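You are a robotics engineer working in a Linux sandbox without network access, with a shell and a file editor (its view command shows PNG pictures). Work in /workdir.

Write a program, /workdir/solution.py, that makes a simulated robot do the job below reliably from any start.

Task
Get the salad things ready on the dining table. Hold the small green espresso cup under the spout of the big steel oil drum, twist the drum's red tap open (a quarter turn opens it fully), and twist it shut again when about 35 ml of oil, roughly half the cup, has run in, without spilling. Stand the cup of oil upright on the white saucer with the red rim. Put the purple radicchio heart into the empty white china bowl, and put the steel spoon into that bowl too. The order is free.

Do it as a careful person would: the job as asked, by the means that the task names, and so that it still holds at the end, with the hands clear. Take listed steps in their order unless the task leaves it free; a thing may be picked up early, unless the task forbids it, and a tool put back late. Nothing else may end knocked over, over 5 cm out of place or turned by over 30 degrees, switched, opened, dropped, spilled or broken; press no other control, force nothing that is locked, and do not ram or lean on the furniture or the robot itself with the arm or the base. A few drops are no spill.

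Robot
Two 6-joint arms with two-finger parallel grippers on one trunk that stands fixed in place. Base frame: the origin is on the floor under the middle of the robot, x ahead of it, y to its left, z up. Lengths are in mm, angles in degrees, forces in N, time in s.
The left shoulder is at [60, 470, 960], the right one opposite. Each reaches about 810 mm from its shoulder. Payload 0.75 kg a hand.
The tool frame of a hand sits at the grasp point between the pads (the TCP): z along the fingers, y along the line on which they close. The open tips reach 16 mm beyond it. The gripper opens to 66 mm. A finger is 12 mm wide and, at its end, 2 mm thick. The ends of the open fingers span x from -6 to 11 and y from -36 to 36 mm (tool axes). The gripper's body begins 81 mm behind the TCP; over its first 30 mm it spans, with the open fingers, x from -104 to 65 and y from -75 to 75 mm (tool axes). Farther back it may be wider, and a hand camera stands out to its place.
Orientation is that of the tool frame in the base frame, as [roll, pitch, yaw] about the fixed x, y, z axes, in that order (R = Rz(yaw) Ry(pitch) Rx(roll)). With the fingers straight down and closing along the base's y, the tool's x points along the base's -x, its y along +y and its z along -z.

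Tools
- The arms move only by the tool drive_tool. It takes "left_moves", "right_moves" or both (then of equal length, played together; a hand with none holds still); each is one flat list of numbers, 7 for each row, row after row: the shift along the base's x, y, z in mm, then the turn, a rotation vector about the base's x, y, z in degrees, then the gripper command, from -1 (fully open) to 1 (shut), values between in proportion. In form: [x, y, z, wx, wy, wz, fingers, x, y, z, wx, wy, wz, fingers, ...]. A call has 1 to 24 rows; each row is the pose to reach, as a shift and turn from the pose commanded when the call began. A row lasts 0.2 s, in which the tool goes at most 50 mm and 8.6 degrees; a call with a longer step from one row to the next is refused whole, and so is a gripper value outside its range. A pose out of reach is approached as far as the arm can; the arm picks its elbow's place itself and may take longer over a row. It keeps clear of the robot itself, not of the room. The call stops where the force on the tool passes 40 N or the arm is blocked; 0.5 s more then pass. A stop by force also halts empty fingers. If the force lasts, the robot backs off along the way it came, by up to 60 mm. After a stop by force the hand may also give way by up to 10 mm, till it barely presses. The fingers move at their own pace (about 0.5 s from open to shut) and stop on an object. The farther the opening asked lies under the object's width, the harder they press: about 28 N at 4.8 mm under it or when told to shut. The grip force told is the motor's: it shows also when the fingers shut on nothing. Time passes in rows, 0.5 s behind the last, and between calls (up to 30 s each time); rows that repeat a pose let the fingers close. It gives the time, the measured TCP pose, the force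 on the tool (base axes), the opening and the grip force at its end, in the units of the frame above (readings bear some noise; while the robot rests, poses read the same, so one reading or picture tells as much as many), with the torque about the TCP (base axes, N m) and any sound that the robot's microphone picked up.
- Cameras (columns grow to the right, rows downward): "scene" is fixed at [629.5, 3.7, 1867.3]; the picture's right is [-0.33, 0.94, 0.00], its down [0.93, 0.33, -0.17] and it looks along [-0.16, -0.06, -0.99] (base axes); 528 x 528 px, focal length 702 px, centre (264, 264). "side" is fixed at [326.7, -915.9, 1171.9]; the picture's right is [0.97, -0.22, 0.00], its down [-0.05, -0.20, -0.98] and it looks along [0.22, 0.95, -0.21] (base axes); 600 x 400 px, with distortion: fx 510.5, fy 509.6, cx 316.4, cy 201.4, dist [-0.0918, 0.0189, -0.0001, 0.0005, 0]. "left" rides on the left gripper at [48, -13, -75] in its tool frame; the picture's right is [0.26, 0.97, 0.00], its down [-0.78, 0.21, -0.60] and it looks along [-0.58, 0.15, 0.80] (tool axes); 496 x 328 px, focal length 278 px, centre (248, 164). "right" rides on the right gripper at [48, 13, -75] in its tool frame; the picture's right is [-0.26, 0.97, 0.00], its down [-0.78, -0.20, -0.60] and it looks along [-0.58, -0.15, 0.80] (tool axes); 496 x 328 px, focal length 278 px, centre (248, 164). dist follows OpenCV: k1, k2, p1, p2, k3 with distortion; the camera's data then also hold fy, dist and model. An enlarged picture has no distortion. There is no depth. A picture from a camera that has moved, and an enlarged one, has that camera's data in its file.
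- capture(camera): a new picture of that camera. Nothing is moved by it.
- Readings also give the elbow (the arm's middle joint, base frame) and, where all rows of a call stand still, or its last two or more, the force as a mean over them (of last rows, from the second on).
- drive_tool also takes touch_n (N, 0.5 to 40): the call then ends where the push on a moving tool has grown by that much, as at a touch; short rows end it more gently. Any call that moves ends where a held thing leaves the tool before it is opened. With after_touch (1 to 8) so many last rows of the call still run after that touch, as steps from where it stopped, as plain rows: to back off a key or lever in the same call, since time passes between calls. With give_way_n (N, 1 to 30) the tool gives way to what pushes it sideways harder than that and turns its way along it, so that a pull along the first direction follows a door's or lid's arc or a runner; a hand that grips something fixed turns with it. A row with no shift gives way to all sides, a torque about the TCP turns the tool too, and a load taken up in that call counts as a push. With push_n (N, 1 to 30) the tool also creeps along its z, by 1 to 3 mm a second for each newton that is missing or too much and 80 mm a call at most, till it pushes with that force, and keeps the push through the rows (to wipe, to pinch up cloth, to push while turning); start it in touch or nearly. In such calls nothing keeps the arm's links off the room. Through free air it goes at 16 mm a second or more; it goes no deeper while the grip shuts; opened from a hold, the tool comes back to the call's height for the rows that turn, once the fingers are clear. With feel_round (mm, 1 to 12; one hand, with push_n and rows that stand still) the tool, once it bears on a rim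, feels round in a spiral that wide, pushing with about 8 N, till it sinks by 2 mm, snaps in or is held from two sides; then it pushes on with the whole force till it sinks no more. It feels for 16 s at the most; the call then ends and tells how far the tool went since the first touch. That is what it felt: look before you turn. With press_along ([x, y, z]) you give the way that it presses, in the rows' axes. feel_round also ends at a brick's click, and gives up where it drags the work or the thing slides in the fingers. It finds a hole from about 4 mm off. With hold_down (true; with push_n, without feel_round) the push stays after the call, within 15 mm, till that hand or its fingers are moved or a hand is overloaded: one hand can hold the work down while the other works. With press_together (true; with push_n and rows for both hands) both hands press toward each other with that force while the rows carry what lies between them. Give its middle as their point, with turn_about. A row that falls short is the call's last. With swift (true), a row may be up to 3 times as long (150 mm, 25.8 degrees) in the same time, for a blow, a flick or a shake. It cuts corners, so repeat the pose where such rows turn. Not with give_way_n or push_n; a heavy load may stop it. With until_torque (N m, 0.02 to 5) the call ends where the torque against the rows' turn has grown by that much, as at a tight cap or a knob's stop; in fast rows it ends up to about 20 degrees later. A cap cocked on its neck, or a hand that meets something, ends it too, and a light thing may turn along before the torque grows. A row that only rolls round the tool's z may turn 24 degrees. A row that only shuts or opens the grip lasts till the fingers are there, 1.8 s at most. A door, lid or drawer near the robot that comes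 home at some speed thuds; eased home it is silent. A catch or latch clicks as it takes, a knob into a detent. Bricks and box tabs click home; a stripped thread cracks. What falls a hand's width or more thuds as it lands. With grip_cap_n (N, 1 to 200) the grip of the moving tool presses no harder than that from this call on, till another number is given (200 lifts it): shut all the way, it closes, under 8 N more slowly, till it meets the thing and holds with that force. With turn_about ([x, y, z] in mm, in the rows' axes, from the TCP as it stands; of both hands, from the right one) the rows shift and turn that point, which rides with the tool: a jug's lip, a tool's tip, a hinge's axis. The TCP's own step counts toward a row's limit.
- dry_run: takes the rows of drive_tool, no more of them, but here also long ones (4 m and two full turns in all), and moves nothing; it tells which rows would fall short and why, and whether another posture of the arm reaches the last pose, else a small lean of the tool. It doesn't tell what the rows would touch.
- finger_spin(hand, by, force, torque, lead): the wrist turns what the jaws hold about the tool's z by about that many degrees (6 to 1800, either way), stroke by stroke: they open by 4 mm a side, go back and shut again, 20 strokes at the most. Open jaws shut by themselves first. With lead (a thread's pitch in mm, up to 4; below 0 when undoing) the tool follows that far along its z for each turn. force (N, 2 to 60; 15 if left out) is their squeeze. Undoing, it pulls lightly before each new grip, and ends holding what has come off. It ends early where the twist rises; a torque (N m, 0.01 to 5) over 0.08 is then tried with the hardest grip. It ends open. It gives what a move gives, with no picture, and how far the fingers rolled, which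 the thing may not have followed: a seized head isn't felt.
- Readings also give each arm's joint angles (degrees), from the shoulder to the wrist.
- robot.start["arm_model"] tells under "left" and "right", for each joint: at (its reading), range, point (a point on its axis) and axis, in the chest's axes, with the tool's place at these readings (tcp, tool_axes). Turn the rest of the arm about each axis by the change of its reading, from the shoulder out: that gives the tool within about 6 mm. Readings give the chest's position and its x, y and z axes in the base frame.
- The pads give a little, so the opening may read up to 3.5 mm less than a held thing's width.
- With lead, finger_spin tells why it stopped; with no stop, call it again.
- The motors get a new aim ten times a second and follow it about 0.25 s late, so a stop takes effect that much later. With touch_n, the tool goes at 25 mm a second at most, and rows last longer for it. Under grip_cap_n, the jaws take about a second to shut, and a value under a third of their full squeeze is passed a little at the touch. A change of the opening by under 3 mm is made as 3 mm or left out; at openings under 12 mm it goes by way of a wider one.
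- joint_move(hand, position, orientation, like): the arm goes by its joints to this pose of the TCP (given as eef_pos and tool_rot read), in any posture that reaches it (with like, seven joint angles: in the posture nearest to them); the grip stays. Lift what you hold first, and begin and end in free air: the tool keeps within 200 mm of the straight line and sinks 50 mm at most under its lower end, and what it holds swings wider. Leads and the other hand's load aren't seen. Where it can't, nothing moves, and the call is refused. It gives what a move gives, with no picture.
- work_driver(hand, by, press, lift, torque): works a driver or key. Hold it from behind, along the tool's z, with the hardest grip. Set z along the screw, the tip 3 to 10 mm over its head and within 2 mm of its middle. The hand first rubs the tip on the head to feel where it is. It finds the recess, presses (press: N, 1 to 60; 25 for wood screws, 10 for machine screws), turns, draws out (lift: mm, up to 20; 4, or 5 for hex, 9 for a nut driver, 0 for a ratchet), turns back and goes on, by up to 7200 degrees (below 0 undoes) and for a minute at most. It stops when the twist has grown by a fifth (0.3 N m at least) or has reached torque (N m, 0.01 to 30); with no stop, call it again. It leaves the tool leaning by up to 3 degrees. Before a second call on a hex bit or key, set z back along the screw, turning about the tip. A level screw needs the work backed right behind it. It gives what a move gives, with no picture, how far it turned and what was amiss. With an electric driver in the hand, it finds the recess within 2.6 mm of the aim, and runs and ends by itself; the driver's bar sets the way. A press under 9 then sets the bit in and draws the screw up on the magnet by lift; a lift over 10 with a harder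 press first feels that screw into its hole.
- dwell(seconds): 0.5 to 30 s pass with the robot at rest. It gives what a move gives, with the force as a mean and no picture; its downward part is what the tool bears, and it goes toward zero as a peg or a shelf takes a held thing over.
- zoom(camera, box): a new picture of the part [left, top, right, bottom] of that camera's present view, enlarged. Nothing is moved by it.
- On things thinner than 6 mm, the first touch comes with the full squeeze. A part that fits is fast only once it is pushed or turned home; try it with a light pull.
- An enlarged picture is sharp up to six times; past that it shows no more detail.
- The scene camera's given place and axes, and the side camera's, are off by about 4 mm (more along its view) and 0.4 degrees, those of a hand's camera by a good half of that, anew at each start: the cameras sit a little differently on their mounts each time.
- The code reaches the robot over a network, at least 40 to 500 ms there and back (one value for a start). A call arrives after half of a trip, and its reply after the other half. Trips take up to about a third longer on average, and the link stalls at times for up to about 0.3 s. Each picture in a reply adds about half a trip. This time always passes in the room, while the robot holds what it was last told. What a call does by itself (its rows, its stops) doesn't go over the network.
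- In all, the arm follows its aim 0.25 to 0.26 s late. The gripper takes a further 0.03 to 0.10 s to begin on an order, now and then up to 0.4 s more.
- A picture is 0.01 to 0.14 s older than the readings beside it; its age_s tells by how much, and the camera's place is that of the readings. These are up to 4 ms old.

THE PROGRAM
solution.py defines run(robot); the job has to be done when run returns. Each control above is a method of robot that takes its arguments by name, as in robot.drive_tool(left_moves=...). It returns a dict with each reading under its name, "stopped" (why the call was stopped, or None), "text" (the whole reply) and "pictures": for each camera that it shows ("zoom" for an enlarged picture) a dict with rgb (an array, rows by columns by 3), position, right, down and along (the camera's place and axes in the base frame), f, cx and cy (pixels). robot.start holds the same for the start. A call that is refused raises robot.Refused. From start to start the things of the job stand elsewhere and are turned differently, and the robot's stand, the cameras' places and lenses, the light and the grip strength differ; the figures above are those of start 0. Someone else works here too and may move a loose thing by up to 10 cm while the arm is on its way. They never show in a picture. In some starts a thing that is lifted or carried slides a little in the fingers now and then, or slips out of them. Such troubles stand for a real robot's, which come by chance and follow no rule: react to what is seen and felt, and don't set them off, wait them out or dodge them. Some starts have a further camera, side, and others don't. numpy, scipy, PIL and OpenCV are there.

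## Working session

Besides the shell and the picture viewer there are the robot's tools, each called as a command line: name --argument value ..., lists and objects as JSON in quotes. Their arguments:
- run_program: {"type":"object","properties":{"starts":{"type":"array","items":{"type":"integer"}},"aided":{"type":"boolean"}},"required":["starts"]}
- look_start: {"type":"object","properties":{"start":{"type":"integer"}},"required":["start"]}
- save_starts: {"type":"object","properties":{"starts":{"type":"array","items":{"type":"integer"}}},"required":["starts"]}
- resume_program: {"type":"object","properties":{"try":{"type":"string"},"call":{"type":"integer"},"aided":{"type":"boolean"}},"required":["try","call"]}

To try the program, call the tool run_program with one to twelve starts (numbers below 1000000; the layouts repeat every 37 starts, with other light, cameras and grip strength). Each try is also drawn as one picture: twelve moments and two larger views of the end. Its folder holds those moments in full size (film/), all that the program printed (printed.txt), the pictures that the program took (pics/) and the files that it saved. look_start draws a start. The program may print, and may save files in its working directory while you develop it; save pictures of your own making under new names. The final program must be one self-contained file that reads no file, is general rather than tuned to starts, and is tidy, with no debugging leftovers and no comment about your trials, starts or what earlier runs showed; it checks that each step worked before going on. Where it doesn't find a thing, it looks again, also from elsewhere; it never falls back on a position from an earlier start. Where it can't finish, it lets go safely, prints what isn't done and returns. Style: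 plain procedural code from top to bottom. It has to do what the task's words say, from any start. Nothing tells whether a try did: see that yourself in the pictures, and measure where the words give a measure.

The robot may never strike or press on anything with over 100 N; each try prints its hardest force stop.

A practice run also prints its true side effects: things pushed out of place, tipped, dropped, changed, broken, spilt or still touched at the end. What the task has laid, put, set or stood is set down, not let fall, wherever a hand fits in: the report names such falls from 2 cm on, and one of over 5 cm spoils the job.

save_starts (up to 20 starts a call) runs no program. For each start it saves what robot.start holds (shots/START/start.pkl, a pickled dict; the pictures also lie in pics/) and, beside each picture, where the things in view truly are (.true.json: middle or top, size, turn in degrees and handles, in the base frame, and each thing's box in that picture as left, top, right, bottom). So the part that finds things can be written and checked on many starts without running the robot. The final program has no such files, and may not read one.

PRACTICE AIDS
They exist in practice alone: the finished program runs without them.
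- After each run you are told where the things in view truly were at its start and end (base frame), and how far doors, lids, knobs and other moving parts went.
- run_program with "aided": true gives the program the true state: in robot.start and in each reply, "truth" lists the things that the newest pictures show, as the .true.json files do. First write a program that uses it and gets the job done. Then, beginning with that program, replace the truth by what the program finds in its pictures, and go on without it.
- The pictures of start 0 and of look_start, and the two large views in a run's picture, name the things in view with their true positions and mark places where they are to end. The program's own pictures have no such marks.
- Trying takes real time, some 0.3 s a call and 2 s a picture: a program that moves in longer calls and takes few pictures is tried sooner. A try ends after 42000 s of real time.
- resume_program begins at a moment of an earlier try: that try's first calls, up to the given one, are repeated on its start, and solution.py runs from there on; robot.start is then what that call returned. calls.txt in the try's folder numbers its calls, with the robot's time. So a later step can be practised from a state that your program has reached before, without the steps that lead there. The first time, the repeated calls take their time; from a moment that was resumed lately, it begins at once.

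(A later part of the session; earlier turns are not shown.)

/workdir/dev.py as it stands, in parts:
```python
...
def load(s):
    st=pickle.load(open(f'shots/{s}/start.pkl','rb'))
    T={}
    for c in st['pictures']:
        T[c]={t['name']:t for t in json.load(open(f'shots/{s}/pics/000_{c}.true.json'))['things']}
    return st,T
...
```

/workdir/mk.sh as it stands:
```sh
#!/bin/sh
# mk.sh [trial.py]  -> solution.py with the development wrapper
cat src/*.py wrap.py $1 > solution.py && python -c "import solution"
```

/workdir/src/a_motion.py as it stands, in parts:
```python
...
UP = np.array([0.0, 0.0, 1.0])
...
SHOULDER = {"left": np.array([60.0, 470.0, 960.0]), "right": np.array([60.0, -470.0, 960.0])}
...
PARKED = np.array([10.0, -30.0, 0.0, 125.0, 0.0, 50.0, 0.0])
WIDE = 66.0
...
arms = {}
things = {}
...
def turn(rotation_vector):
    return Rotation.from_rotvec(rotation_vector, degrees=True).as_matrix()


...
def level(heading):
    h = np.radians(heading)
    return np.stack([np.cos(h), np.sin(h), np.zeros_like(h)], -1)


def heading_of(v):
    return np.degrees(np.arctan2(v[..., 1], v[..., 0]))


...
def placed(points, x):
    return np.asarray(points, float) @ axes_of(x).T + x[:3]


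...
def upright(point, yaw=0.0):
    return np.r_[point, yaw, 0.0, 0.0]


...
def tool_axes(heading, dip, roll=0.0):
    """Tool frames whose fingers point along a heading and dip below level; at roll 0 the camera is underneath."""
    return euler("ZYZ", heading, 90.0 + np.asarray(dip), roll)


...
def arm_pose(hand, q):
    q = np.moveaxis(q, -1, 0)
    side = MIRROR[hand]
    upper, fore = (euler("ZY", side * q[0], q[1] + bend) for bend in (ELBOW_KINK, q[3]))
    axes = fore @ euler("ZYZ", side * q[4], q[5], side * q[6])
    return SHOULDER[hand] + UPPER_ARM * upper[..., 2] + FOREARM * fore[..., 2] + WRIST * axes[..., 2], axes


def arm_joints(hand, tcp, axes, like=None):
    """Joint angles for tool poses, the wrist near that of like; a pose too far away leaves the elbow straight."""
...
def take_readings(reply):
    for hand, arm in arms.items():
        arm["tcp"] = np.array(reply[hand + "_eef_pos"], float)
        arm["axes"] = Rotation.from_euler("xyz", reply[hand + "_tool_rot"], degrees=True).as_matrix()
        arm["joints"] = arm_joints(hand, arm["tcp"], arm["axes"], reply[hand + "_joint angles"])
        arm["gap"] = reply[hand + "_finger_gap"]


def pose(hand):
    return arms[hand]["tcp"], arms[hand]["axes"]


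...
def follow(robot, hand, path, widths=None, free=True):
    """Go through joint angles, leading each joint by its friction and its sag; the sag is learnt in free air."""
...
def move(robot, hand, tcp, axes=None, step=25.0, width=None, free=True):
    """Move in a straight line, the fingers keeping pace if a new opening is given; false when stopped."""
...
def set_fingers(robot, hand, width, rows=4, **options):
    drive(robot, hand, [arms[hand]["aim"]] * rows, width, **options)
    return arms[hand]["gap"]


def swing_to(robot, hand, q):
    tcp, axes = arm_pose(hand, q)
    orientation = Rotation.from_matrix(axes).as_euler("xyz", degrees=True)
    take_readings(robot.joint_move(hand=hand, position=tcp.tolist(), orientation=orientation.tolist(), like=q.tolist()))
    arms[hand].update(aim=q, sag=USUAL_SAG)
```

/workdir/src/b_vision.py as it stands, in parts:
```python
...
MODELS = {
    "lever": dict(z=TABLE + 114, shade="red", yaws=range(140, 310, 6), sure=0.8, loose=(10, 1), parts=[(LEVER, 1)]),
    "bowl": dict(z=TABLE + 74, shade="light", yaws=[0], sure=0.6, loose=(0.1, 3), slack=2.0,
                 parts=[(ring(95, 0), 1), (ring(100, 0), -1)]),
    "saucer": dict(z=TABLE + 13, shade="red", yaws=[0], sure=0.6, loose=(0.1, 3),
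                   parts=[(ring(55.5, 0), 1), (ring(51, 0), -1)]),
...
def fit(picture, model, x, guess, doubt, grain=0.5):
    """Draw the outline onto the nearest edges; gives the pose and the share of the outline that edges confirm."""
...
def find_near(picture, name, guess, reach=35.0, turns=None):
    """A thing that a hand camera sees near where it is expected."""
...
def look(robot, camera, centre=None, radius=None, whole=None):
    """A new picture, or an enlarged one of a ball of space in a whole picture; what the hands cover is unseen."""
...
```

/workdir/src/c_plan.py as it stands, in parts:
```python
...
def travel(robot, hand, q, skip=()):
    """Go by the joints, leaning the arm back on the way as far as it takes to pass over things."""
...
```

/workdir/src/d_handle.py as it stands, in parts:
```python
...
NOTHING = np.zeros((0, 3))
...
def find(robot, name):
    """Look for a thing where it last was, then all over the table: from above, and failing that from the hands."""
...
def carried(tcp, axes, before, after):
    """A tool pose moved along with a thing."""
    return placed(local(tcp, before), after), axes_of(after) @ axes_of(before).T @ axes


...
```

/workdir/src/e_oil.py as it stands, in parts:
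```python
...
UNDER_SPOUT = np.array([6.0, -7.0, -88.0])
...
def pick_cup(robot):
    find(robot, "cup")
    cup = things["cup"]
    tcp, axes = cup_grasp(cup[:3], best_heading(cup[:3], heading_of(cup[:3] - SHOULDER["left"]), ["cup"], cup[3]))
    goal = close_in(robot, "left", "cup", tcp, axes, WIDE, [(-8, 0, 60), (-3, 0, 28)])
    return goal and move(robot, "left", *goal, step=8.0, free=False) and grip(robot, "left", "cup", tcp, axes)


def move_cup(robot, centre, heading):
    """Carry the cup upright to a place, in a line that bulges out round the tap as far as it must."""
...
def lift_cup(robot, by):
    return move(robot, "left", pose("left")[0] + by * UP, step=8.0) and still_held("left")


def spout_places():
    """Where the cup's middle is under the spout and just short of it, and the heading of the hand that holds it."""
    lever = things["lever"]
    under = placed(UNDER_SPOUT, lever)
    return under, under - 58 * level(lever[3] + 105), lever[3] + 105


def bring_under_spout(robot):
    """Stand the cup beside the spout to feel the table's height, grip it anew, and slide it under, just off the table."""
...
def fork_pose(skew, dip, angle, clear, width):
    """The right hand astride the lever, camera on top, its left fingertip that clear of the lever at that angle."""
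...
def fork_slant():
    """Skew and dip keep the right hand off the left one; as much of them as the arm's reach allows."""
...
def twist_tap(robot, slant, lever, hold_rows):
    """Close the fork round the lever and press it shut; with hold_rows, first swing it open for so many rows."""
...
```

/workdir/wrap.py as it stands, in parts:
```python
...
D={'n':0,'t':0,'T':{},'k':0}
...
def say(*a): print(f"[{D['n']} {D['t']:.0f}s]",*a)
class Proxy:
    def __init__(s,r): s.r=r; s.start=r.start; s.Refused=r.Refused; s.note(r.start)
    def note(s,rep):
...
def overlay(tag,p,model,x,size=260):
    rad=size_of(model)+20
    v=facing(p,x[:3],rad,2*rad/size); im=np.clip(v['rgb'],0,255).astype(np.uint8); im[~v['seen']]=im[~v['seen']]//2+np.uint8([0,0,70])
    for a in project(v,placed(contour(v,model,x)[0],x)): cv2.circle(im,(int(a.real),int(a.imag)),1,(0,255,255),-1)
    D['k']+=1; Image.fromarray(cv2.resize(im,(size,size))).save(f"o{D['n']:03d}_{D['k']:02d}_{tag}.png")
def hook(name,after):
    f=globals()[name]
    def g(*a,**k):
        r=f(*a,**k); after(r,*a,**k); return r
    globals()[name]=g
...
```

View /tmp/m.png

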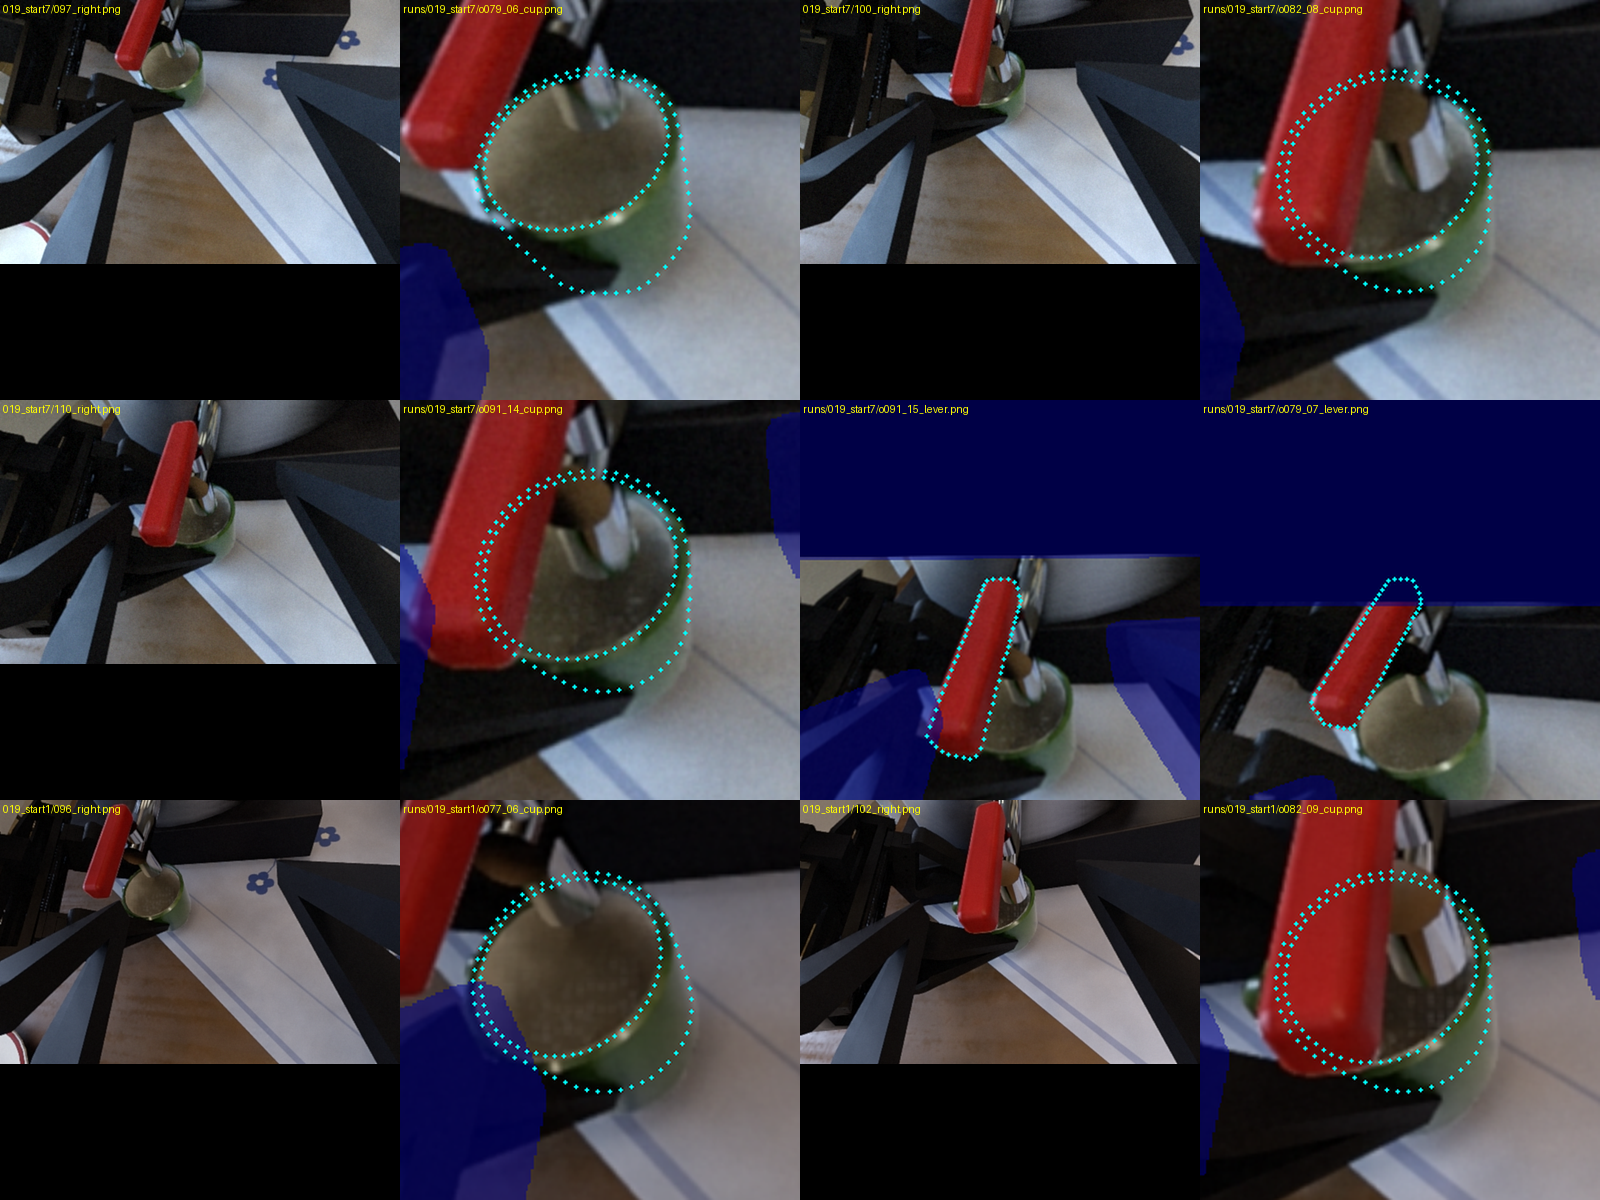

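```bash
cd /workdir && cat >> wrap.py <<'E'
import pickle
def dump(tag):
    pickle.dump((arms,things,D['start']),open(f"state_{D['n']:03d}_{tag}.pkl",'wb'))
def restore(robot,path):
    import glob
    f=glob.glob('/workdir/runs/'+path+'*.pkl')[0]
    a,t,s=pickle.load(open(f,'rb')); arms.update(a); things.update(t); robot.start=D['start']=s; D['n']=int(f.split('state_')[1][:3])
for _n in ('survey','put_in_bowl','pick_cup','bring_under_spout','draw_oil','fill_cup','line_up'):
    if _n in globals(): hook(_n,lambda r,*a,_n=_n,**k: dump(_n))
def keep(tag,p):
    pickle.dump((p,dict(D['T']),dict(things),{h:dict(arms[h]) for h in arms}),open(f"k{D['n']:03d}_{tag}.pkl",'wb'))
E
sed -i "s/def __init__(s,r): s.r=r; s.start=r.start;/def __init__(s,r): s.r=r; s.start=D['start']=r.start;/" wrap.py
cat > tr2.py <<'E'
def views(robot,tag,tcp,axes,lever,back,aside):
    true=things['lever']
    for k,(off,dd) in enumerate(((45*back+25*aside+10*UP,0),(110*back+40*aside-10*UP,-14))):
        t,R=carried(tcp+off,turn(dd*level(heading_of(-back)+90))@axes,true,lever)
        move(robot,'right',t,R,step=15.)
        w=look(robot,'right'); keep(f'{tag}_w{k}',w)
        c,q=find_near(w,'cup',np.r_[placed(UNDER_SPOUT+3*UP,lever),lever[3:]],30.)
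        keep(f'{tag}_z{k}',look(robot,'right',c[:3]+20*UP,45.,w))
    t,R=carried(tcp+45*back+25*aside+10*UP,axes,true,lever); move(robot,'right',t,R,step=15.)
def trial(robot):
    for hand in SHOULDER: arms[hand]=dict(width=WIDE,load=NOTHING)
    take_readings(robot.start)
    for hand in arms: swing_to(robot,hand,PARKED)
    for n in ('lever','bowl','saucer','radicchio','cup'): find(robot,n)
    assert pick_cup(robot) and bring_under_spout(robot)
    true=lever=things['lever']
    keep('scene',look(robot,'scene',true[:3]-40*UP,90.))
    keep('left',look(robot,'left'))
    slant=fork_slant(); set_fingers(robot,'right',WIDE,1,grip_cap_n=30.)
    tcp,axes=fork_pose(*slant,0,14,WIDE)
    aside,back=level(true[3]+90),level(true[3]+slant[0])
    swing_to(robot,"right",arm_joints("right",arm_pose("right",PARKED)[0]+[60,120,0],tool_axes(30.0,25.0,180.0)))
    travel(robot,"right",arm_joints("right",tcp+90*back+40*aside+30*UP,axes))
    views(robot,'e0',tcp,axes,lever,back,aside)
    MODELS['lever']['loose']=(10,5)
    def enter(lever):
        for off,reach in ((28*back+5*UP,30.),(0,15.)):
            move(robot,'right',*carried(tcp+off,axes,true,lever),step=12.)
            w=look(robot,'right'); keep('lv',w); x,q=find_near(w,'lever',lever,reach)
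            z=look(robot,'right',placed([24,0,0],x),45.,w); keep('lvz',z)
            x,q=fit(z,MODELS['lever'],x,np.r_[x[:4],0,0],[10,10,10,10,5,5],0.25); say('zoomfit',x,q); overlay('lz',z,MODELS['lever'],x)
            lever=upright(placed([33,0,0],x)-33*level(true[3]),true[3])
        return lever
    for k in range(3):
        lever=enter(lever); dump('entered')
        twist_tap(robot,slant,lever,4)
        say(D['T']['oil tap'])
        move(robot,'right',*carried(tcp+28*back+5*UP,axes,true,lever),step=12.)
        views(robot,f'e{k+1}',tcp,axes,lever,back,aside)
    move(robot,'right',*carried(tcp+110*back+40*aside-10*UP,axes,true,lever),step=15.)
    _,beside,heading=spout_places(); move_cup(robot,beside+3*UP,heading)
    w=look(robot,'right'); keep('out_w',w); keep('out_z',look(robot,'right',beside+20*UP,55.,w))
    keep('out_scene',look(robot,'scene',beside,90.))
    dump('out')
    lift_cup(robot,40.)
    t,R=pose('left'); move(robot,'left',t-60*level(heading),R)
    q=arms['left']['joints']; follow(robot,'left',[q+[0,0,0,0,0,0,k] for k in np.arange(5,150,5)*np.sign(-q[6])]); robot.dwell(seconds=4)
E
./mk.sh tr2.py
```

```text
(no output)
```

run_program --starts '[7,1]' --aided true

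```text
start 7: the program ran to its end; ended at 146 s after 104 calls; force stops 0; side effects: my cup tipped; spilled 104 ml or g; spilled 76 ml, which were soaked up; my cup is still touched; right chair is still touched; something was spilt; picture: runs/020_start7/film.png
truly, at the start (base frame, mm): espresso cup middle [460.0, 134.0, 816.0], turned 135.0 degrees; saucer middle [374.0, 2.0, 797.0], turned 114.0 degrees; radicchio heart middle [658.0, -35.0, 816.0], turned 135.0 degrees; china bowl middle [700.0, -219.0, 829.0], turned 135.0 degrees; spoon middle [499.0, -81.0, 799.0], turned 23.0 degrees; oil tap middle [592.0, 54.0, 904.0], turned to 0.0 degrees (shut 0.0, open 90.0)
truly, at the end (base frame, mm): espresso cup middle [501.0, 119.0, 900.0], turned -163.0 degrees; saucer middle [374.0, 2.0, 797.0], turned 114.0 degrees; radicchio heart middle [658.0, -35.0, 816.0], turned 135.0 degrees; china bowl middle [700.0, -219.0, 829.0], turned 135.0 degrees; spoon middle [499.0, -81.0, 799.0], turned 23.0 degrees; oil tap middle [596.0, 50.0, 904.0], turned to 17.7 degrees (shut 0.0, open 90.0); board game box middle [741.0, 205.0, 816.0], turned 135.0 degrees; oil drum middle [717.0, 181.0, 1032.0], turned -45.0 degrees; peach middle [899.0, -109.0, 915.0], turned -85.0 degrees; peach middle [905.0, -31.0, 918.0], turned 40.0 degrees; peach middle [933.0, -76.0, 968.0], turned -130.0 degrees; peach middle [964.0, -76.0, 901.0], turned -94.0 degrees; peach middle [963.0, -149.0, 917.0], turned -97.0 degrees; terracotta bowl middle [965.0, -74.0, 902.0], turned 147.0 degrees; wooden riser middle [965.0, -74.0, 824.0], turned 135.0 degrees; peach middle [973.0, 1.0, 917.0], turned 27.0 degrees
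truly, parts that move: oil tap turns from 0 (shut) to 90 (open) degrees: 0 at the start, 0 to 18 on the way, 17.7 at the end
6]
[82 105s] zoomfit [613.7  65.1 904.6 236.4   8.8   6.5] 0.9824561403508771
[83 108s]   r 12 at [583.1  29.6 902.5] [ 63.  30. 180.] err [ 2.8 -2.4 -5. ] rot 0.5 gap 24.8 q [ 38.  53.  54.  55.  26. 115.] F [26. 17. -8.] sag [1.7 0.3] 
[84 112s]   r 12 at [584.6  27.8 899.4] [  62.   30. -180.] err [ 4.3 -4.2 -8.1] rot 0.8 gap 24.8 q [ 38.  54.  54.  55.  26. 115.] F [26. 15. -9.] sag [1.7 0.3] 
[85 114s]   r 10 at [600.8  21.9 907.1] [ 63.  30. 180.] err [-0.8  0.8 -0.4] rot 0.4 gap 64.9 q [ 36.  56.  48.  52.  29. 118.] F [-22. -12.   3.] sag [1.7 0.3] 
[85 114s] twist 4
[85 114s] {'name': 'oil tap', 'centre': [598.0, 50.0, 904.0], 'handles': [[592.0, 40.0, 904.0]], 'moves': 'turns', 'axis': [0.0, 0.0, 1.0], 'pivot': [608.0, 71.0, 902.0], 'now': 17.7, 'shut_open': [0.0, 90.0]}
[86 116s]   r 6 at [588.6  -3.4 908.7] [ 63.  30. 180.] err [-0.2  0.5 -3.8] rot 0.4 gap 64.9 q [ 35.  49.  61.  62.  28. 106.] F [22. 15. -8.] sag [1.9 0.2] 
[87 118s]   r 6 at [598.8 -36.4 916.8] [ 63.  30. 180.] err [ 0.1  0.3 -0.7] rot 0.3 gap 64.9 q [ 31.  46.  65.  66.  29. 100.] F [22. 13. -7.] sag [1.9 0.3] 
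[88 118s] near cup [600.5  67.7 829.4 224.8   3.2   8. ] q0.59 true [598.   71.2 817.  117.    1. ] err [ 2.5 -3.5 12.4]
[90 121s]   r 10 at [ 579.4 -105.8  902.1] [ 63.  16. 179.] err [-0.2 -0.6  4.6] rot 0.6 gap 64.9 q [ 24.  41.  89. 114.  41.  46.] F [15.  7. -7.] sag [1.9 0.5] 
[91 121s] near cup [603.8  63.7 829.5 224.8   2.3   3.2] q0.62 true [598.   71.2 817.  117.    1. ] err [ 5.9 -7.5 12.5]
[93 123s]   r 10 at [600.1 -37.6 922.8] [ 63.  30. 179.] err [ 1.4 -0.9  5.3] rot 0.5 gap 64.9 q [ 31.  46.  64.  65.  30. 101.] F [-16. -10.   3.] sag [1.7 0.3] 
[94 126s]   r 10 at [ 579.5 -104.1  897.1] [ 63.  30. 180.] err [-0.1  1.1 -0.4] rot 0.4 gap 64.9 q [26. 39. 83. 84. 32. 76.] F [19. 10. -7.] sag [1.8 0.4] 
[95 129s]   l 10 at [545.6 106.7 839.7] [-30.  30.  -0.] err [ 1.5 -0.6  0.7] rot 0.2 gap 53.0 q [ 39.  38.  99.  25. -19. -19.] F [ 15. -13. -11.] sag [1.7 0.4] 
[99 132s]   l 10 at [545.5 106.7 877.7] [-30.  30.  -0.] err [-0.1  0.  -2. ] rot 0.3 gap 52.7 q [ 39.  33.  99.  34. -14. -28.] F [-4. -0. -9.] sag [1.8 0.4] 
[100 134s]   l 6 at [494.7 135.2 882.1] [-30.  29.  -0.] err [ 1.1 -1.6  4.4] rot 0.6 gap 52.7 q [ 41.  25. 114.  27. -21. -19.] F [ 13. -12.  -9.] sag [1.8 0.3] 
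[103 141s]   l 29 at [499.3 135.9 897.2] [ -30.   27. -142.] err [ 4.6  0.7 15.1] rot 3.6 gap 52.7 q [ 41.  24. 114.  25. -22. 123.] F [12. -6. -5.] sag [1.8 0.3] 
[104 146s] end

start 1: the program ran to its end; ended at 200 s after 105 calls; force stops 1, the hardest at 40 N; side effects: my cup tipped; spilled 12 ml or g; my cup is still touched; something was spilt; picture: runs/020_start1/film.png
truly, at the start (base frame, mm): espresso cup middle [460.0, 134.0, 816.0], turned 135.0 degrees; saucer middle [354.0, 48.0, 797.0], turned 89.0 degrees; radicchio heart middle [658.0, -35.0, 816.0], turned 135.0 degrees; china bowl middle [700.0, -219.0, 829.0], turned 135.0 degrees; spoon middle [515.0, -81.0, 799.0], turned -72.0 degrees; oil tap middle [592.0, 54.0, 904.0], turned to 0.0 degrees (shut 0.0, open 90.0)
truly, at the end (base frame, mm): espresso cup middle [496.0, 109.0, 903.0], turned -166.0 degrees; saucer middle [354.0, 48.0, 797.0], turned 89.0 degrees; radicchio heart middle [658.0, -34.0, 816.0], turned 135.0 degrees; china bowl middle [700.0, -219.0, 829.0], turned 135.0 degrees; spoon middle [515.0, -81.0, 799.0], turned -72.0 degrees; oil tap middle [590.0, 65.0, 904.0], turned to 0.0 degrees (shut 0.0, open 90.0); board game box middle [746.0, 210.0, 816.0], turned 133.0 degrees; oil drum middle [720.0, 186.0, 1032.0], turned -47.0 degrees; peach middle [899.0, -109.0, 915.0], turned -85.0 degrees; peach middle [905.0, -31.0, 918.0], turned 40.0 degrees; peach middle [933.0, -76.0, 968.0], turned -130.0 degrees; peach middle [964.0, -76.0, 901.0], turned -94.0 degrees; peach middle [963.0, -149.0, 917.0], turned -97.0 degrees; terracotta bowl middle [965.0, -74.0, 902.0], turned 147.0 degrees; wooden riser middle [965.0, -74.0, 824.0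], turned 135.0 degrees; peach middle [973.0, 1.0, 917.0], turned 27.0 degrees
truly, parts that move: oil tap turns from 0 (shut) to 90 (open) degrees: 0 at the start, 0 to 5.1 on the way, 0 at the end
[-3.5  2.3  0.6]
[84 148s] zoomfit [602.2  80.6 906.4 230.    7.2  -0.5] 1.0
[85 153s]   r 10 at [569.2  47.  903.1] [ 62.  30. 179.] err [ 3.2 -2.7 -4.9] rot 0.6 gap 25.0 q [ 40.  53.  54.  53.  24. 117.] F [22. 16. -6.] sag [-0.2  0.5] 
[86 157s]   r 12 at [586.   29.3 897.6] [ 60.  30. 179.] err [ 20.  -20.4 -10.4] rot 2.5 gap 23.8 q [ 38.  54.  54.  53.  24. 117.] F [ 31.  11. -11.] sag [-0.2  0.5] 
[87 160s]   r 8 at [602.7  21.7 900.9] [ 61.  31. 178.] err [ 15.3 -17.1  -7.1] rot 2.3 gap 65.0 q [ 37.  56.  49.  49.  27. 119.] F [-20. -21.   3.] sag [-0.2  0.5] 
[87 160s] twist 4
[87 160s] {'name': 'oil tap', 'centre': [588.0, 67.0, 904.0], 'handles': [[580.0, 59.0, 904.0]], 'moves': 'turns', 'axis': [0.0, 0.0, 1.0], 'pivot': [605.0, 83.0, 902.0], 'now': -0.0, 'shut_open': [0.0, 90.0]}
[88 162s]   r 6 at [576.9  14.6 908.9] [ 63.  30. 179.] err [ 2.3  0.8 -4.1] rot 0.6 gap 65.7 q [ 37.  49.  60.  61.  25. 108.] F [20. 14. -7.] sag [0.3 0.1] 
[89 164s]   r 6 at [583.5 -19.  918.1] [ 63.  30. 179.] err [-1.   0.   0.1] rot 0.5 gap 65.7 q [ 34.  45.  66.  67.  27. 100.] F [19. 14. -8.] sag [0.3 0.4] 
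[90 164s] near cup [592.3  65.3 825.4 224.9   2.1  -1. ] q0.79 true [599.2  64.3 817.  118.    0. ] err [-6.9  1.   8.4]
[92 169s]   r 10 at [566.7 -86.8 905.8] [ 62.  16. 180.] err [1.1 0.7 7.8] rot 0.6 gap 65.7 q [ 27.  40.  90. 118.  39.  45.] F [16.  9. -8.] sag [0.3 0.4] 
[93 169s] near cup [595.8  69.7 834.6 224.9   3.7  -1.7] q0.83 true [599.2  64.3 817.  118.    0. ] err [-3.3  5.4 17.6]
[95 173s]   r 10 at [584.6 -20.5 923.8] [ 63.  30. 180.] err [ 0.1 -1.5  5.8] rot 0.7 gap 65.7 q [ 33.  45.  66.  65.  28. 101.] F [-15. -11.   2.] sag [-0.1  0.3] 
[96 176s]   r 10 at [566.3 -87.1 900.9] [ 63.  30. 179.] err [0.7 0.4 2.9] rot 0.7 gap 65.7 q [28. 38. 84. 85. 30. 76.] F [16. 10. -7.] sag [-0.1  0.1] 
[97 179s]   l 10 at [549.9 103.  841.6] [-33.  31.  -5.] err [-0.  -1.8  6. ] rot 0.7 gap 53.3 q [ 38.  38.  98.  17. -15.  -9.] F [ 12.  -9. -10.] sag [1.7 0.6] 
[101 184s]   l 10 at [552.6 101.3 887.9] [-33.  31.  -5.] err [ 2.7 -1.7  6.3] rot 0.5 gap 53.3 q [ 38.  33.  97.  25. -10. -17.] F [ 3. -2. -9.] sag [1.7 0.1] 
[102 187s]   l 6 at [500.9 130.3 895.7] [-33.  30.  -5.] err [ 0.2 -1.1  7.8] rot 0.6 gap 53.3 q [ 40.  24. 112.  19. -17. -10.] F [12. -9. -7.] sag [1.7 0.1] 
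[104 195s]   l 29 at [498.7 130.6 894.2] [ -33.   31. -150.] err [-2.2  0.3 -1.5] rot 1.2 gap 53.3 q [ 40.  24. 112.  22. -15. 132.] F [ 2. -3. -8.] sag [1.7 0. ] 
[105 200s] end
```

```bash
cd /workdir; cut -c1-200 runs/020_start7/printed.txt | sed -n '22,62p'; echo; cut -c1-200 runs/020_start1/printed.txt | sed -n '22,66p'
```

```text
[30 40s]   l 10 at [594.1  78.5 838. ] [-30.  30.  -0.] err [-0.2  0.3 -1. ] rot 0.2 gap 52.7 q [ 38.  46.  83.  39. -11. -34.] F [-15.   8.   6.] sag [1.6 0.6] 
[32 40s] slant [18. 30.]
[35 48s]   r 19 at [578.5 -80.5 939.4] [ 62.  30. 179.] err [ 0.7 -1.3  0.4] rot 0.5 gap 66.0 q [28. 36. 78. 73. 31. 91.] F [-17.  -9.   1.] sag [1.4 0.5] 
[36 50s]   r 8 at [586.8 -29.1 917. ] [ 63.  30. 180.] err [-1.  -0.6 -2. ] rot 0.5 gap 66.0 q [ 33.  45.  67.  67.  28. 100.] F [-17. -12.   4.] sag [1.4 0.6] 
[37 50s] near cup [600.7  64.1 833.6 224.8   3.4   1.8] q0.65 true [599.   71.2 820.  117.    1. ] err [ 1.7 -7.1 13.6]
[39 53s]   r 10 at [569.1 -96.1 898.4] [ 63.  16. 180.] err [ 0.4  0.9 -0.6] rot 0.4 gap 66.0 q [ 26.  40.  90. 116.  40.  45.] F [17.  8. -8.] sag [1.4 0.5] 
[40 53s] near cup [604.8  60.9 830.7 224.8   2.5   2.2] q0.83 true [599.   71.2 819.  117.    1. ] err [  5.8 -10.3  11.7]
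[42 56s]   r 10 at [587.6 -29.9 917.4] [ 63.  30. 180.] err [-0.2 -1.4 -1.6] rot 0.3 gap 66.0 q [33. 45. 67. 67. 28. 99.] F [-18. -11.   4.] sag [1.4 0.6] 
[43 58s]   r 7 at [576.9   4.4 912.3] [ 63.  30. 180.] err [-1.   0.1 -1.7] rot 0.6 gap 66.0 q [ 36.  48.  62.  62.  26. 106.] F [-16. -14.   3.] sag [1.5 0.6] 
[44 58s] near lever [614.1  72.3 895.9 223.9  -1.4   1.4] q1.00 true [ 608.   71.  904. -135.    0.] err [ 6.1  1.3 -8.1]
[45 58s] zoomfit [611.6  67.5 901.1 226.8  -6.7   2.5] 1.0172413793103448
[46 60s]   r 6 at [596.1  26.7 908.7] [ 63.  30. 180.] err [ 0.6 -0.2 -1.2] rot 0.4 gap 66.0 q [ 37.  55.  48.  51.  29. 118.] F [-22. -15.   3.] sag [1.7 0.2] 
[47 60s] near lever [614.6  65.7 907.6 220.9  17.    5.2] q1.00 true [ 608.   71.  904. -135.    0.] err [ 6.6 -5.3  3.6]
[48 60s] zoomfit [614.3  64.9 909.  219.4  17.4  -0.4] 1.0
[49 63s]   r 12 at [578.4  34.5 902.8] [ 62.  30. 180.] err [ 4.5 -4.6 -4.7] rot 0.9 gap 25.5 q [ 39.  53.  54.  54.  25. 116.] F [20. 10. -8.] sag [1.7 0.2] 
[50 66s]   r 12 at [580.4  32.4 898.8] [ 62.  31. 180.] err [ 6.5 -6.7 -8.7] rot 1.3 gap 25.5 q [ 39.  53.  54.  54.  25. 117.] F [ 27.  16. -10.] sag [1.7 0.2] 
[51 69s]   r 9 at [593.4  28.8 907.2] [ 63.  30. 180.] err [-1.8  0.7 -0.3] rot 0.4 gap 64.6 q [ 37.  55.  49.  51.  28. 118.] F [-22. -15.   4.] sag [1.7 0.2] 
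[51 69s] twist 4
[51 69s] {'name': 'oil tap', 'centre': [594.0, 52.0, 904.0], 'handles': [[587.0, 43.0, 904.0]], 'moves': 'turns', 'axis': [0.0, 0.0, 1.0], 'pivot': [609.0, 71.0, 902.0], 'now': 6.4, 'shut_open': [0.0,
[52 71s]   r 6 at [582.2   3.3 908.5] [ 63.  31. 180.] err [-0.2  0.1 -4. ] rot 0.6 gap 64.6 q [ 36.  49.  61.  61.  27. 107.] F [23. 15. -7.] sag [1.9 0.1] 
[53 72s]   r 6 at [591.9 -29.  915.5] [ 63.  30. 180.] err [-0.4  0.6 -2. ] rot 0.3 gap 64.6 q [ 32.  46.  65.  66.  29. 101.] F [16. 12. -8.] sag [2. 0.] 
[54 72s] near cup [601.8  65.7 829.5 224.8   4.3   0.4] q0.66 true [598.   71.2 817.  117.    1. ] err [ 3.8 -5.5 12.5]
[56 75s]   r 10 at [573.5 -98.2 899.8] [ 63.  16. 180.] err [ 0.3 -0.1  2.3] rot 0.3 gap 64.6 q [ 25.  41.  89. 115.  40.  46.] F [15.  8. -8.] sag [2. 0.] 
[57 75s] near cup [604.8  63.4 827.7 224.8   4.    2.9] q0.82 true [598.   71.2 817.  117.    1. ] err [ 6.9 -7.8 10.7]
[59 78s]   r 10 at [591.  -31.4 919. ] [ 63.  30. 180.] err [-1.3 -1.8  1.5] rot 0.3 gap 64.6 q [32. 45. 66. 67. 29. 99.] F [-16. -10.   3.] sag [1.7 0.5] 
[60 80s]   r 7 at [582.6   3.2 913.5] [ 63.  30. 180.] err [ 0.2 -0.   1. ] rot 0.3 gap 64.6 q [ 36.  49.  61.  61.  27. 107.] F [-17. -13.   4.] sag [1.7 0.3] 
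[61 80s] near lever [616.6  70.2 899.9 226.9   6.1  -0.6] q0.98 true [ 609.    71.   904.  -128.6    0. ] err [ 7.6 -0.8 -4.1]
[62 80s] zoomfit [613.7  63.7 906.4 229.9   1.3   6.3] 1.0169491525423728
[63 82s]   r 6 at [598.9  22.1 913.4] [ 63.  30. 180.] err [-0.   0.4  0.3] rot 0.3 gap 64.6 q [ 36.  55.  49.  52.  29. 118.] F [-22. -15.   3.] sag [1.7 0.3] 
[64 82s] near lever [613.1  64.7 904.7 229.    9.4   9.2] q0.95 true [ 609.    71.   904.  -128.6    0. ] err [ 4.1 -6.3  0.7]
[65 82s] zoomfit [613.4  64.4 906.  228.8  11.3   8.8] 0.95
[66 86s]   r 12 at [579.7  30.5 905.6] [ 62.  30. 180.] err [ 3.2 -3.5 -3.9] rot 0.5 gap 23.8 q [ 38.  52.  55.  55.  26. 115.] F [24. 15. -7.] sag [1.7 0.3] 
[67 89s]   r 12 at [582.4  27.1 901.4] [ 62.  31. 180.] err [ 5.9 -6.9 -8.1] rot 1.0 gap 24.1 q [ 38.  53.  55.  55.  25. 115.] F [26. 15. -9.] sag [1.7 0.3] 
[68 91s]   r 9 at [597.2  23.  909.5] [ 62.  30. 180.] err [-0.7 -0.   0. ] rot 0.4 gap 64.3 q [ 37.  55.  50.  52.  29. 118.] F [-19. -12.   3.] sag [1.7 0.3] 
[68 91s] twist 4
[68 91s] {'name': 'oil tap', 'centre': [596.0, 51.0, 904.0], 'handles': [[590.0, 41.0, 904.0]], 'moves': 'turns', 'axis': [0.0, 0.0, 1.0], 'pivot': [608.0, 71.0, 902.0], 'now': 14.1, 'shut_open': [0.0
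[69 93s]   r 6 at [584.4  -1.3 911.7] [  63.   30. -180.] err [-0.7  0.6 -2.8] rot 0.5 gap 64.3 q [ 35.  48.  61.  61.  27. 107.] F [22. 15. -7.] sag [1.9 0.1] 
[70 95s]   r 6 at [595.4 -35.5 918.4] [ 63.  30. 180.] err [ 0.4 -0.8 -1.1] rot 0.3 gap 64.3 q [ 32.  46.  66.  66.  29. 101.] F [18. 14. -7.] sag [1.9 0.2] 
[71 95s] near cup [601.5  65.7 829.  224.8   4.3   1.6] q0.62 true [598.   71.2 816.  117.    1. ] err [ 3.5 -5.5 13. ]
[73 98s]   r 10 at [ 575.9 -103.5  901.6] [ 63.  16. 180.] err [ 0.  -0.3  2.1] rot 0.5 gap 64.3 q [ 25.  40.  89. 114.  40.  46.] F [17.  8. -9.] sag [1.9 0.2] 
[74 98s] near cup [604.8  64.7 827.4 224.8   1.1   5.6] q0.82 true [598.   71.2 816.  117.    1. ] err [ 6.8 -6.5 11.4]

[30 53s]   l 3 at [550.1 104.5 837.2] [-33.  31.  -5.] err [ 0.2 -0.3  1.6] rot 0.4 gap 53.5 q [ 38.  39.  98.  17. -15.  -8.] F [ 11.  -8. -11.] sag [1.6 0.5] 
[31 56s]   l 10 at [599.   74.7 833.5] [-33.  32.  -5.] err [-1.1 -1.  -2.1] rot 0.2 gap 53.5 q [ 37.  47.  80.  34.  -7. -27.] F [-13.   7.   7.] sag [1.7 0.5] 
[33 56s] slant [18. 30.]
[36 67s]   r 19 at [589.6 -75.  938.4] [ 62.  30. 180.] err [ 0.1 -2.1 -0.6] rot 0.5 gap 66.1 q [28. 39. 74. 69. 31. 95.] F [-17.  -8.   1.] sag [1.3 0.7] 
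[37 69s]   r 8 at [598.5 -21.9 917.7] [ 63.  30. 180.] err [-0.8  0.3 -1.3] rot 0.4 gap 66.1 q [ 33.  48.  61.  62.  30. 105.] F [-17. -12.   3.] sag [1.4 0.7] 
[38 69s] near cup [592.6  64.2 824.  224.9   1.1  -0.7] q0.79 true [599.2  65.3 816.  118.    0. ] err [-6.5 -1.   8. ]
[40 74s]   r 10 at [581.5 -90.  898.1] [ 63.  16. 180.] err [ 1.2  0.7 -0.9] rot 0.3 gap 66.1 q [ 26.  43.  86. 114.  40.  48.] F [17. 10. -9.] sag [1.6 0.3] 
[41 74s] near cup [595.   69.1 833.  224.9   3.4  -1.9] q0.82 true [599.2  65.3 816.  118.    0. ] err [-4.1  3.9 17. ]
[43 78s]   r 10 at [599.3 -23.2 917.5] [ 63.  30. 180.] err [-0.  -1.  -1.5] rot 0.3 gap 66.1 q [ 32.  48.  61.  63.  30. 104.] F [-19. -12.   3.] sag [1.6 0.4] 
[44 81s]   r 7 at [588.5   9.7 913.4] [ 63.  30. 180.] err [-0.9 -0.9 -0.6] rot 0.5 gap 66.1 q [ 36.  51.  57.  57.  28. 111.] F [-18. -14.   4.] sag [1.6 0.4] 
[45 81s] near lever [604.8  80.3 902.  231.4  -6.1   3.9] q0.96 true [ 608.   72.  904. -135.    0.] err [-3.2  8.3 -2. ]
[46 81s] zoomfit [605.4  82.4 900.7 230.1  -3.6   2.3] 0.9454545454545454
[47 84s] STOPPED drive_tool stopped in row 4 (right hand): the force on the tool passed its limit at 40 N (the readings are from after the stop); the commanded pose is now the measured one
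[47 84s]   r 6 at [589.4  16.7 912.8] [ 63.  30. 180.] err [ -1.3 -23.7   4.6] rot 0.5 gap 66.1 q [ 36.  52.  54.  55.  28. 114.] F [17. 11.  0.] sag [1.6 0.4] STOP
[48 87s]   r 9 at [594.1  40.8 928.8] [ 62.  29. 178.] err [ 3.4  0.4 20.6] rot 1.9 gap 66.1 q [ 38.  55.  45.  48.  29. 122.] F [-22. -16.   3.] sag [ 1.  -0.2] 
[49 87s] near lever [607.4  76.1 907.8 226.2  17.5   8. ] q1.00 true [ 611.   77.  904. -135.    0.] err [-3.6 -0.9  3.8]
[50 87s] zoomfit [606.9  76.2 908.1 225.8  15.1   1.1] 1.0
[51 92s]   r 15 at [570.5  45.4 912.2] [ 63.  30. 179.] err [ 1.7 -2.1  4.8] rot 0.7 gap 23.6 q [ 40.  52.  54.  53.  25. 117.] F [21. 16. -7.] sag [ 1.  -0.2] 
[52 96s]   r 12 at [586.2  28.3 906.9] [ 60.  30. 179.] err [ 17.4 -19.2  -0.5] rot 2.2 gap 22.1 q [ 38.  53.  54.  53.  24. 117.] F [ 26.   9. -10.] sag [ 1.  -0.2] 
[53 98s]   r 6 at [601.5  21.8 912.9] [ 61.  30. 178.] err [ 11.3 -14.8   5.5] rot 1.9 gap 65.3 q [ 37.  55.  49.  50.  28. 118.] F [-22. -21.   3.] sag [ 1.  -0.2] 
[53 98s] twist 4
[53 98s] {'name': 'oil tap', 'centre': [588.0, 65.0, 904.0], 'handles': [[580.0, 57.0, 904.0]], 'moves': 'turns', 'axis': [0.0, 0.0, 1.0], 'pivot': [605.0, 81.0, 902.0], 'now': -0.0, 'shut_open': [0.0
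[54 100s]   r 6 at [578.4  10.4 917.5] [ 63.  30. 179.] err [ 1.  -1.2  5.1] rot 0.6 gap 66.1 q [ 37.  48.  61.  60.  26. 108.] F [21. 14. -6.] sag [ 1.  -0.2] 
[55 102s]   r 6 at [588.9 -22.  924.4] [ 62.  29. 179.] err [ 1.6 -0.8  7. ] rot 1.1 gap 66.1 q [ 33.  45.  65.  66.  28. 101.] F [20. 13. -7.] sag [ 1.  -0.2] 
[56 102s] near cup [592.4  64.1 825.2 224.9   1.   -0.4] q0.83 true [600.2  64.3 817.  118.    0. ] err [-7.7 -0.2  8.2]
[58 107s]   r 10 at [567.7 -88.8 906. ] [ 62.  16. 179.] err [-0.7  0.9  8.6] rot 1.0 gap 66.1 q [ 27.  40.  90. 117.  39.  44.] F [13.  8. -8.] sag [1.  0.1] 
[59 107s] near cup [595.9  69.6 834.7 224.9   4.2  -1.7] q0.84 true [600.2  64.3 817.  118.    0. ] err [-4.3  5.3 17.7]
[61 111s]   r 10 at [587.6 -22.8 927.1] [ 63.  29. 180.] err [ 0.3 -1.6  9.7] rot 0.7 gap 66.1 q [ 33.  45.  65.  65.  28. 101.] F [-16. -11.   3.] sag [0.4 0.2] 
[62 114s]   r 7 at [575.7   9.8 916.8] [ 63.  30. 179.] err [-1.7 -1.8  4.4] rot 0.8 gap 66.1 q [ 37.  48.  62.  63.  26. 106.] F [-14. -13.   3.] sag [-0.2  0.8] 
[63 114s] near lever [598.2  83.  907.5 225.9   2.5   4.7] q1.00 true [ 605.   80.  904. -135.    0.] err [-6.8  3.   3.5]
[64 114s] zoomfit [599.1  85.3 906.7 223.4   4.3  -1.7] 1.0
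[65 118s]   r 7 at [581.   45.9 910.1] [ 63.  30. 179.] err [-0.5 -0.1  0.8] rot 0.7 gap 66.1 q [ 39.  55.  49.  50.  27. 120.] F [-20. -15.   4.] sag [-0.3  0.9] 
[66 118s] near lever [600.9  82.  906.8 223.6   9.2  -3.5] q1.00 true [ 605.   80.  904. -135.    0.] err [-4.1  2.   2.8]
[67 118s] zoomfit [601.   82.  906.9 224.4   6.4  -2. ] 1.0
[68 122s]   r 10 at [566.9  51.6 907.2] [ 62.  30. 179.] err [ 4.4 -1.7 -1.3] rot 0.9 gap 25.4 q [ 41.  53.  53.  51.  24. 119.] F [23. 16. -6.] sag [-0.3  0.9] 
[69 126s]   r 12 at [569.3  48.2 902.7] [ 62.  30. 179.] err [ 6.8 -5.1 -5.8] rot 0.8 gap 25.6 q [ 40.  53.  53.  52.  24. 119.] F [24. 14. -9.] sag [-0.3  0.9] 
[70 129s]   r 9 at [583.8  43.6 908.8] [ 63.  30. 179.] err [-0.1  1.2  0.3] rot 0.6 gap 64.3 q [ 39.  55.  48.  50.  27. 121.] F [-20. -13.   2.] sag [-0.3  0.9] 
[70 129s] twist 4
[70 129s] {'name': 'oil tap', 'centre': [590.0, 61.0, 904.0], 'handles': [[583.0, 52.0, 904.0]], 'moves': 'turns', 'axis': [0.0, 0.0, 1.0], 'pivot': [606.0, 79.0, 902.0], 'now': 4.7, 'shut_open': [0.0
[71 131s]   r 6 at [572.5  19.4 911.6] [ 63.  30. 180.] err [ 1.4  1.9 -1.9] rot 0.6 gap 64.3 q [ 38.  49.  60.  60.  25. 109.] F [20. 15. -7.] sag [0.2 0.3] 
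[72 133s]   r 6 at [582.2 -14.7 920. ] [ 63.  30. 179.] err [1.1 0.7 1.5] rot 0.5 gap 64.3 q [ 34.  46.  66.  66.  27. 101.] F [18. 14. -7.] sag [0.2 0.1] 
[73 133s] near cup [592.3  64.8 825.6 224.9   1.9  -0.8] q0.82 true [599.2  64.3 817.  118.    0. ] err [-6.8  0.5  8.6]
[75 138s]   r 10 at [562.4 -84.  905.1] [ 63.  16. 179.] err [ 0.3 -0.1  6.6] rot 0.5 gap 64.3 q [ 27.  40.  90. 118.  39.  44.] F [16.  9. -8.] sag [0.2 0.1] 
[76 138s] near cup [595.9  69.5 835.1 224.9   3.9  -1.9] q0.83 true [599.2  64.3 817.  118.    0. ] err [-3.3  5.2 18.1]
[78 142s]   r 10 at [580.1 -16.2 919.7] [ 63.  30. 180.] err [-1.  -0.8  1.2] rot 0.6 gap 64.3 q [ 34.  45.  66.  65.  27. 102.] F [-15. -11.   2.] sag [0.  0.2] 
```

```bash
cd /workdir && ls runs/020_start7/*.pkl | xargs -n1 basename | tr '\n' ' '; cat > kk.py <<'E'
import pickle,glob,sys,numpy as np,cv2
from PIL import Image,ImageDraw
def ksheet(files,cols,size,out='/tmp/m.png',gain=1.0):
    ims=[]
    for f in files:
        p=pickle.load(open(f,'rb'))[0]; im=Image.fromarray(np.clip(p['rgb']*gain,0,255).astype(np.uint8)); im=im.resize((size,int(im.height*size/im.width)),Image.LANCZOS)
        ImageDraw.Draw(im).text((3,3),f[5:],fill=(255,255,0)); ims.append(im)
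    rows=[ims[i:i+cols] for i in range(0,len(ims),cols)]; W=Image.new('RGB',(size*cols,sum(max(i.height for i in r) for r in rows))); y=0
    for r in rows:
        for j,i in enumerate(r): W.paste(i,(j*size,y))
        y+=max(i.height for i in r)
    W.save(out)
if __name__=='__main__': ksheet(sys.argv[3:],int(sys.argv[1]),int(sys.argv[2]))
E
A=runs/020_start7; B=runs/020_start1; python kk.py 4 400 $A/k*_scene.pkl $B/k*_scene.pkl $A/k*_left.pkl $B/k*_left.pkl $A/k*_lv.pkl $B/k*_lv.pkl
```

```text
k031_scene.pkl k032_left.pkl k037_e0_w0.pkl k038_e0_z0.pkl k040_e0_w1.pkl k041_e0_z1.pkl k044_lv.pkl k045_lvz.pkl k047_lv.pkl k048_lvz.pkl k054_e1_w0.pkl k055_e1_z0.pkl k057_e1_w1.pkl k058_e1_z1.pkl k061_lv.pkl k062_lvz.pkl k064_lv.pkl k065_lvz.pkl k071_e2_w0.pkl k072_e2_z0.pkl k074_e2_w1.pkl k075_e2_z1.pkl k078_lv.pkl k079_lvz.pkl k081_lv.pkl k082_lvz.pkl k088_e3_w0.pkl k089_e3_z0.pkl k091_e3_w1.pkl k092_e3_z1.pkl k096_out_w.pkl k097_out_z.pkl k098_out_scene.pkl state_021_pick_cup.pkl state_030_bring_under_spout.pkl state_048_entered.pkl state_065_entered.pkl state_082_entered.pkl state_098_out.pkl 
```

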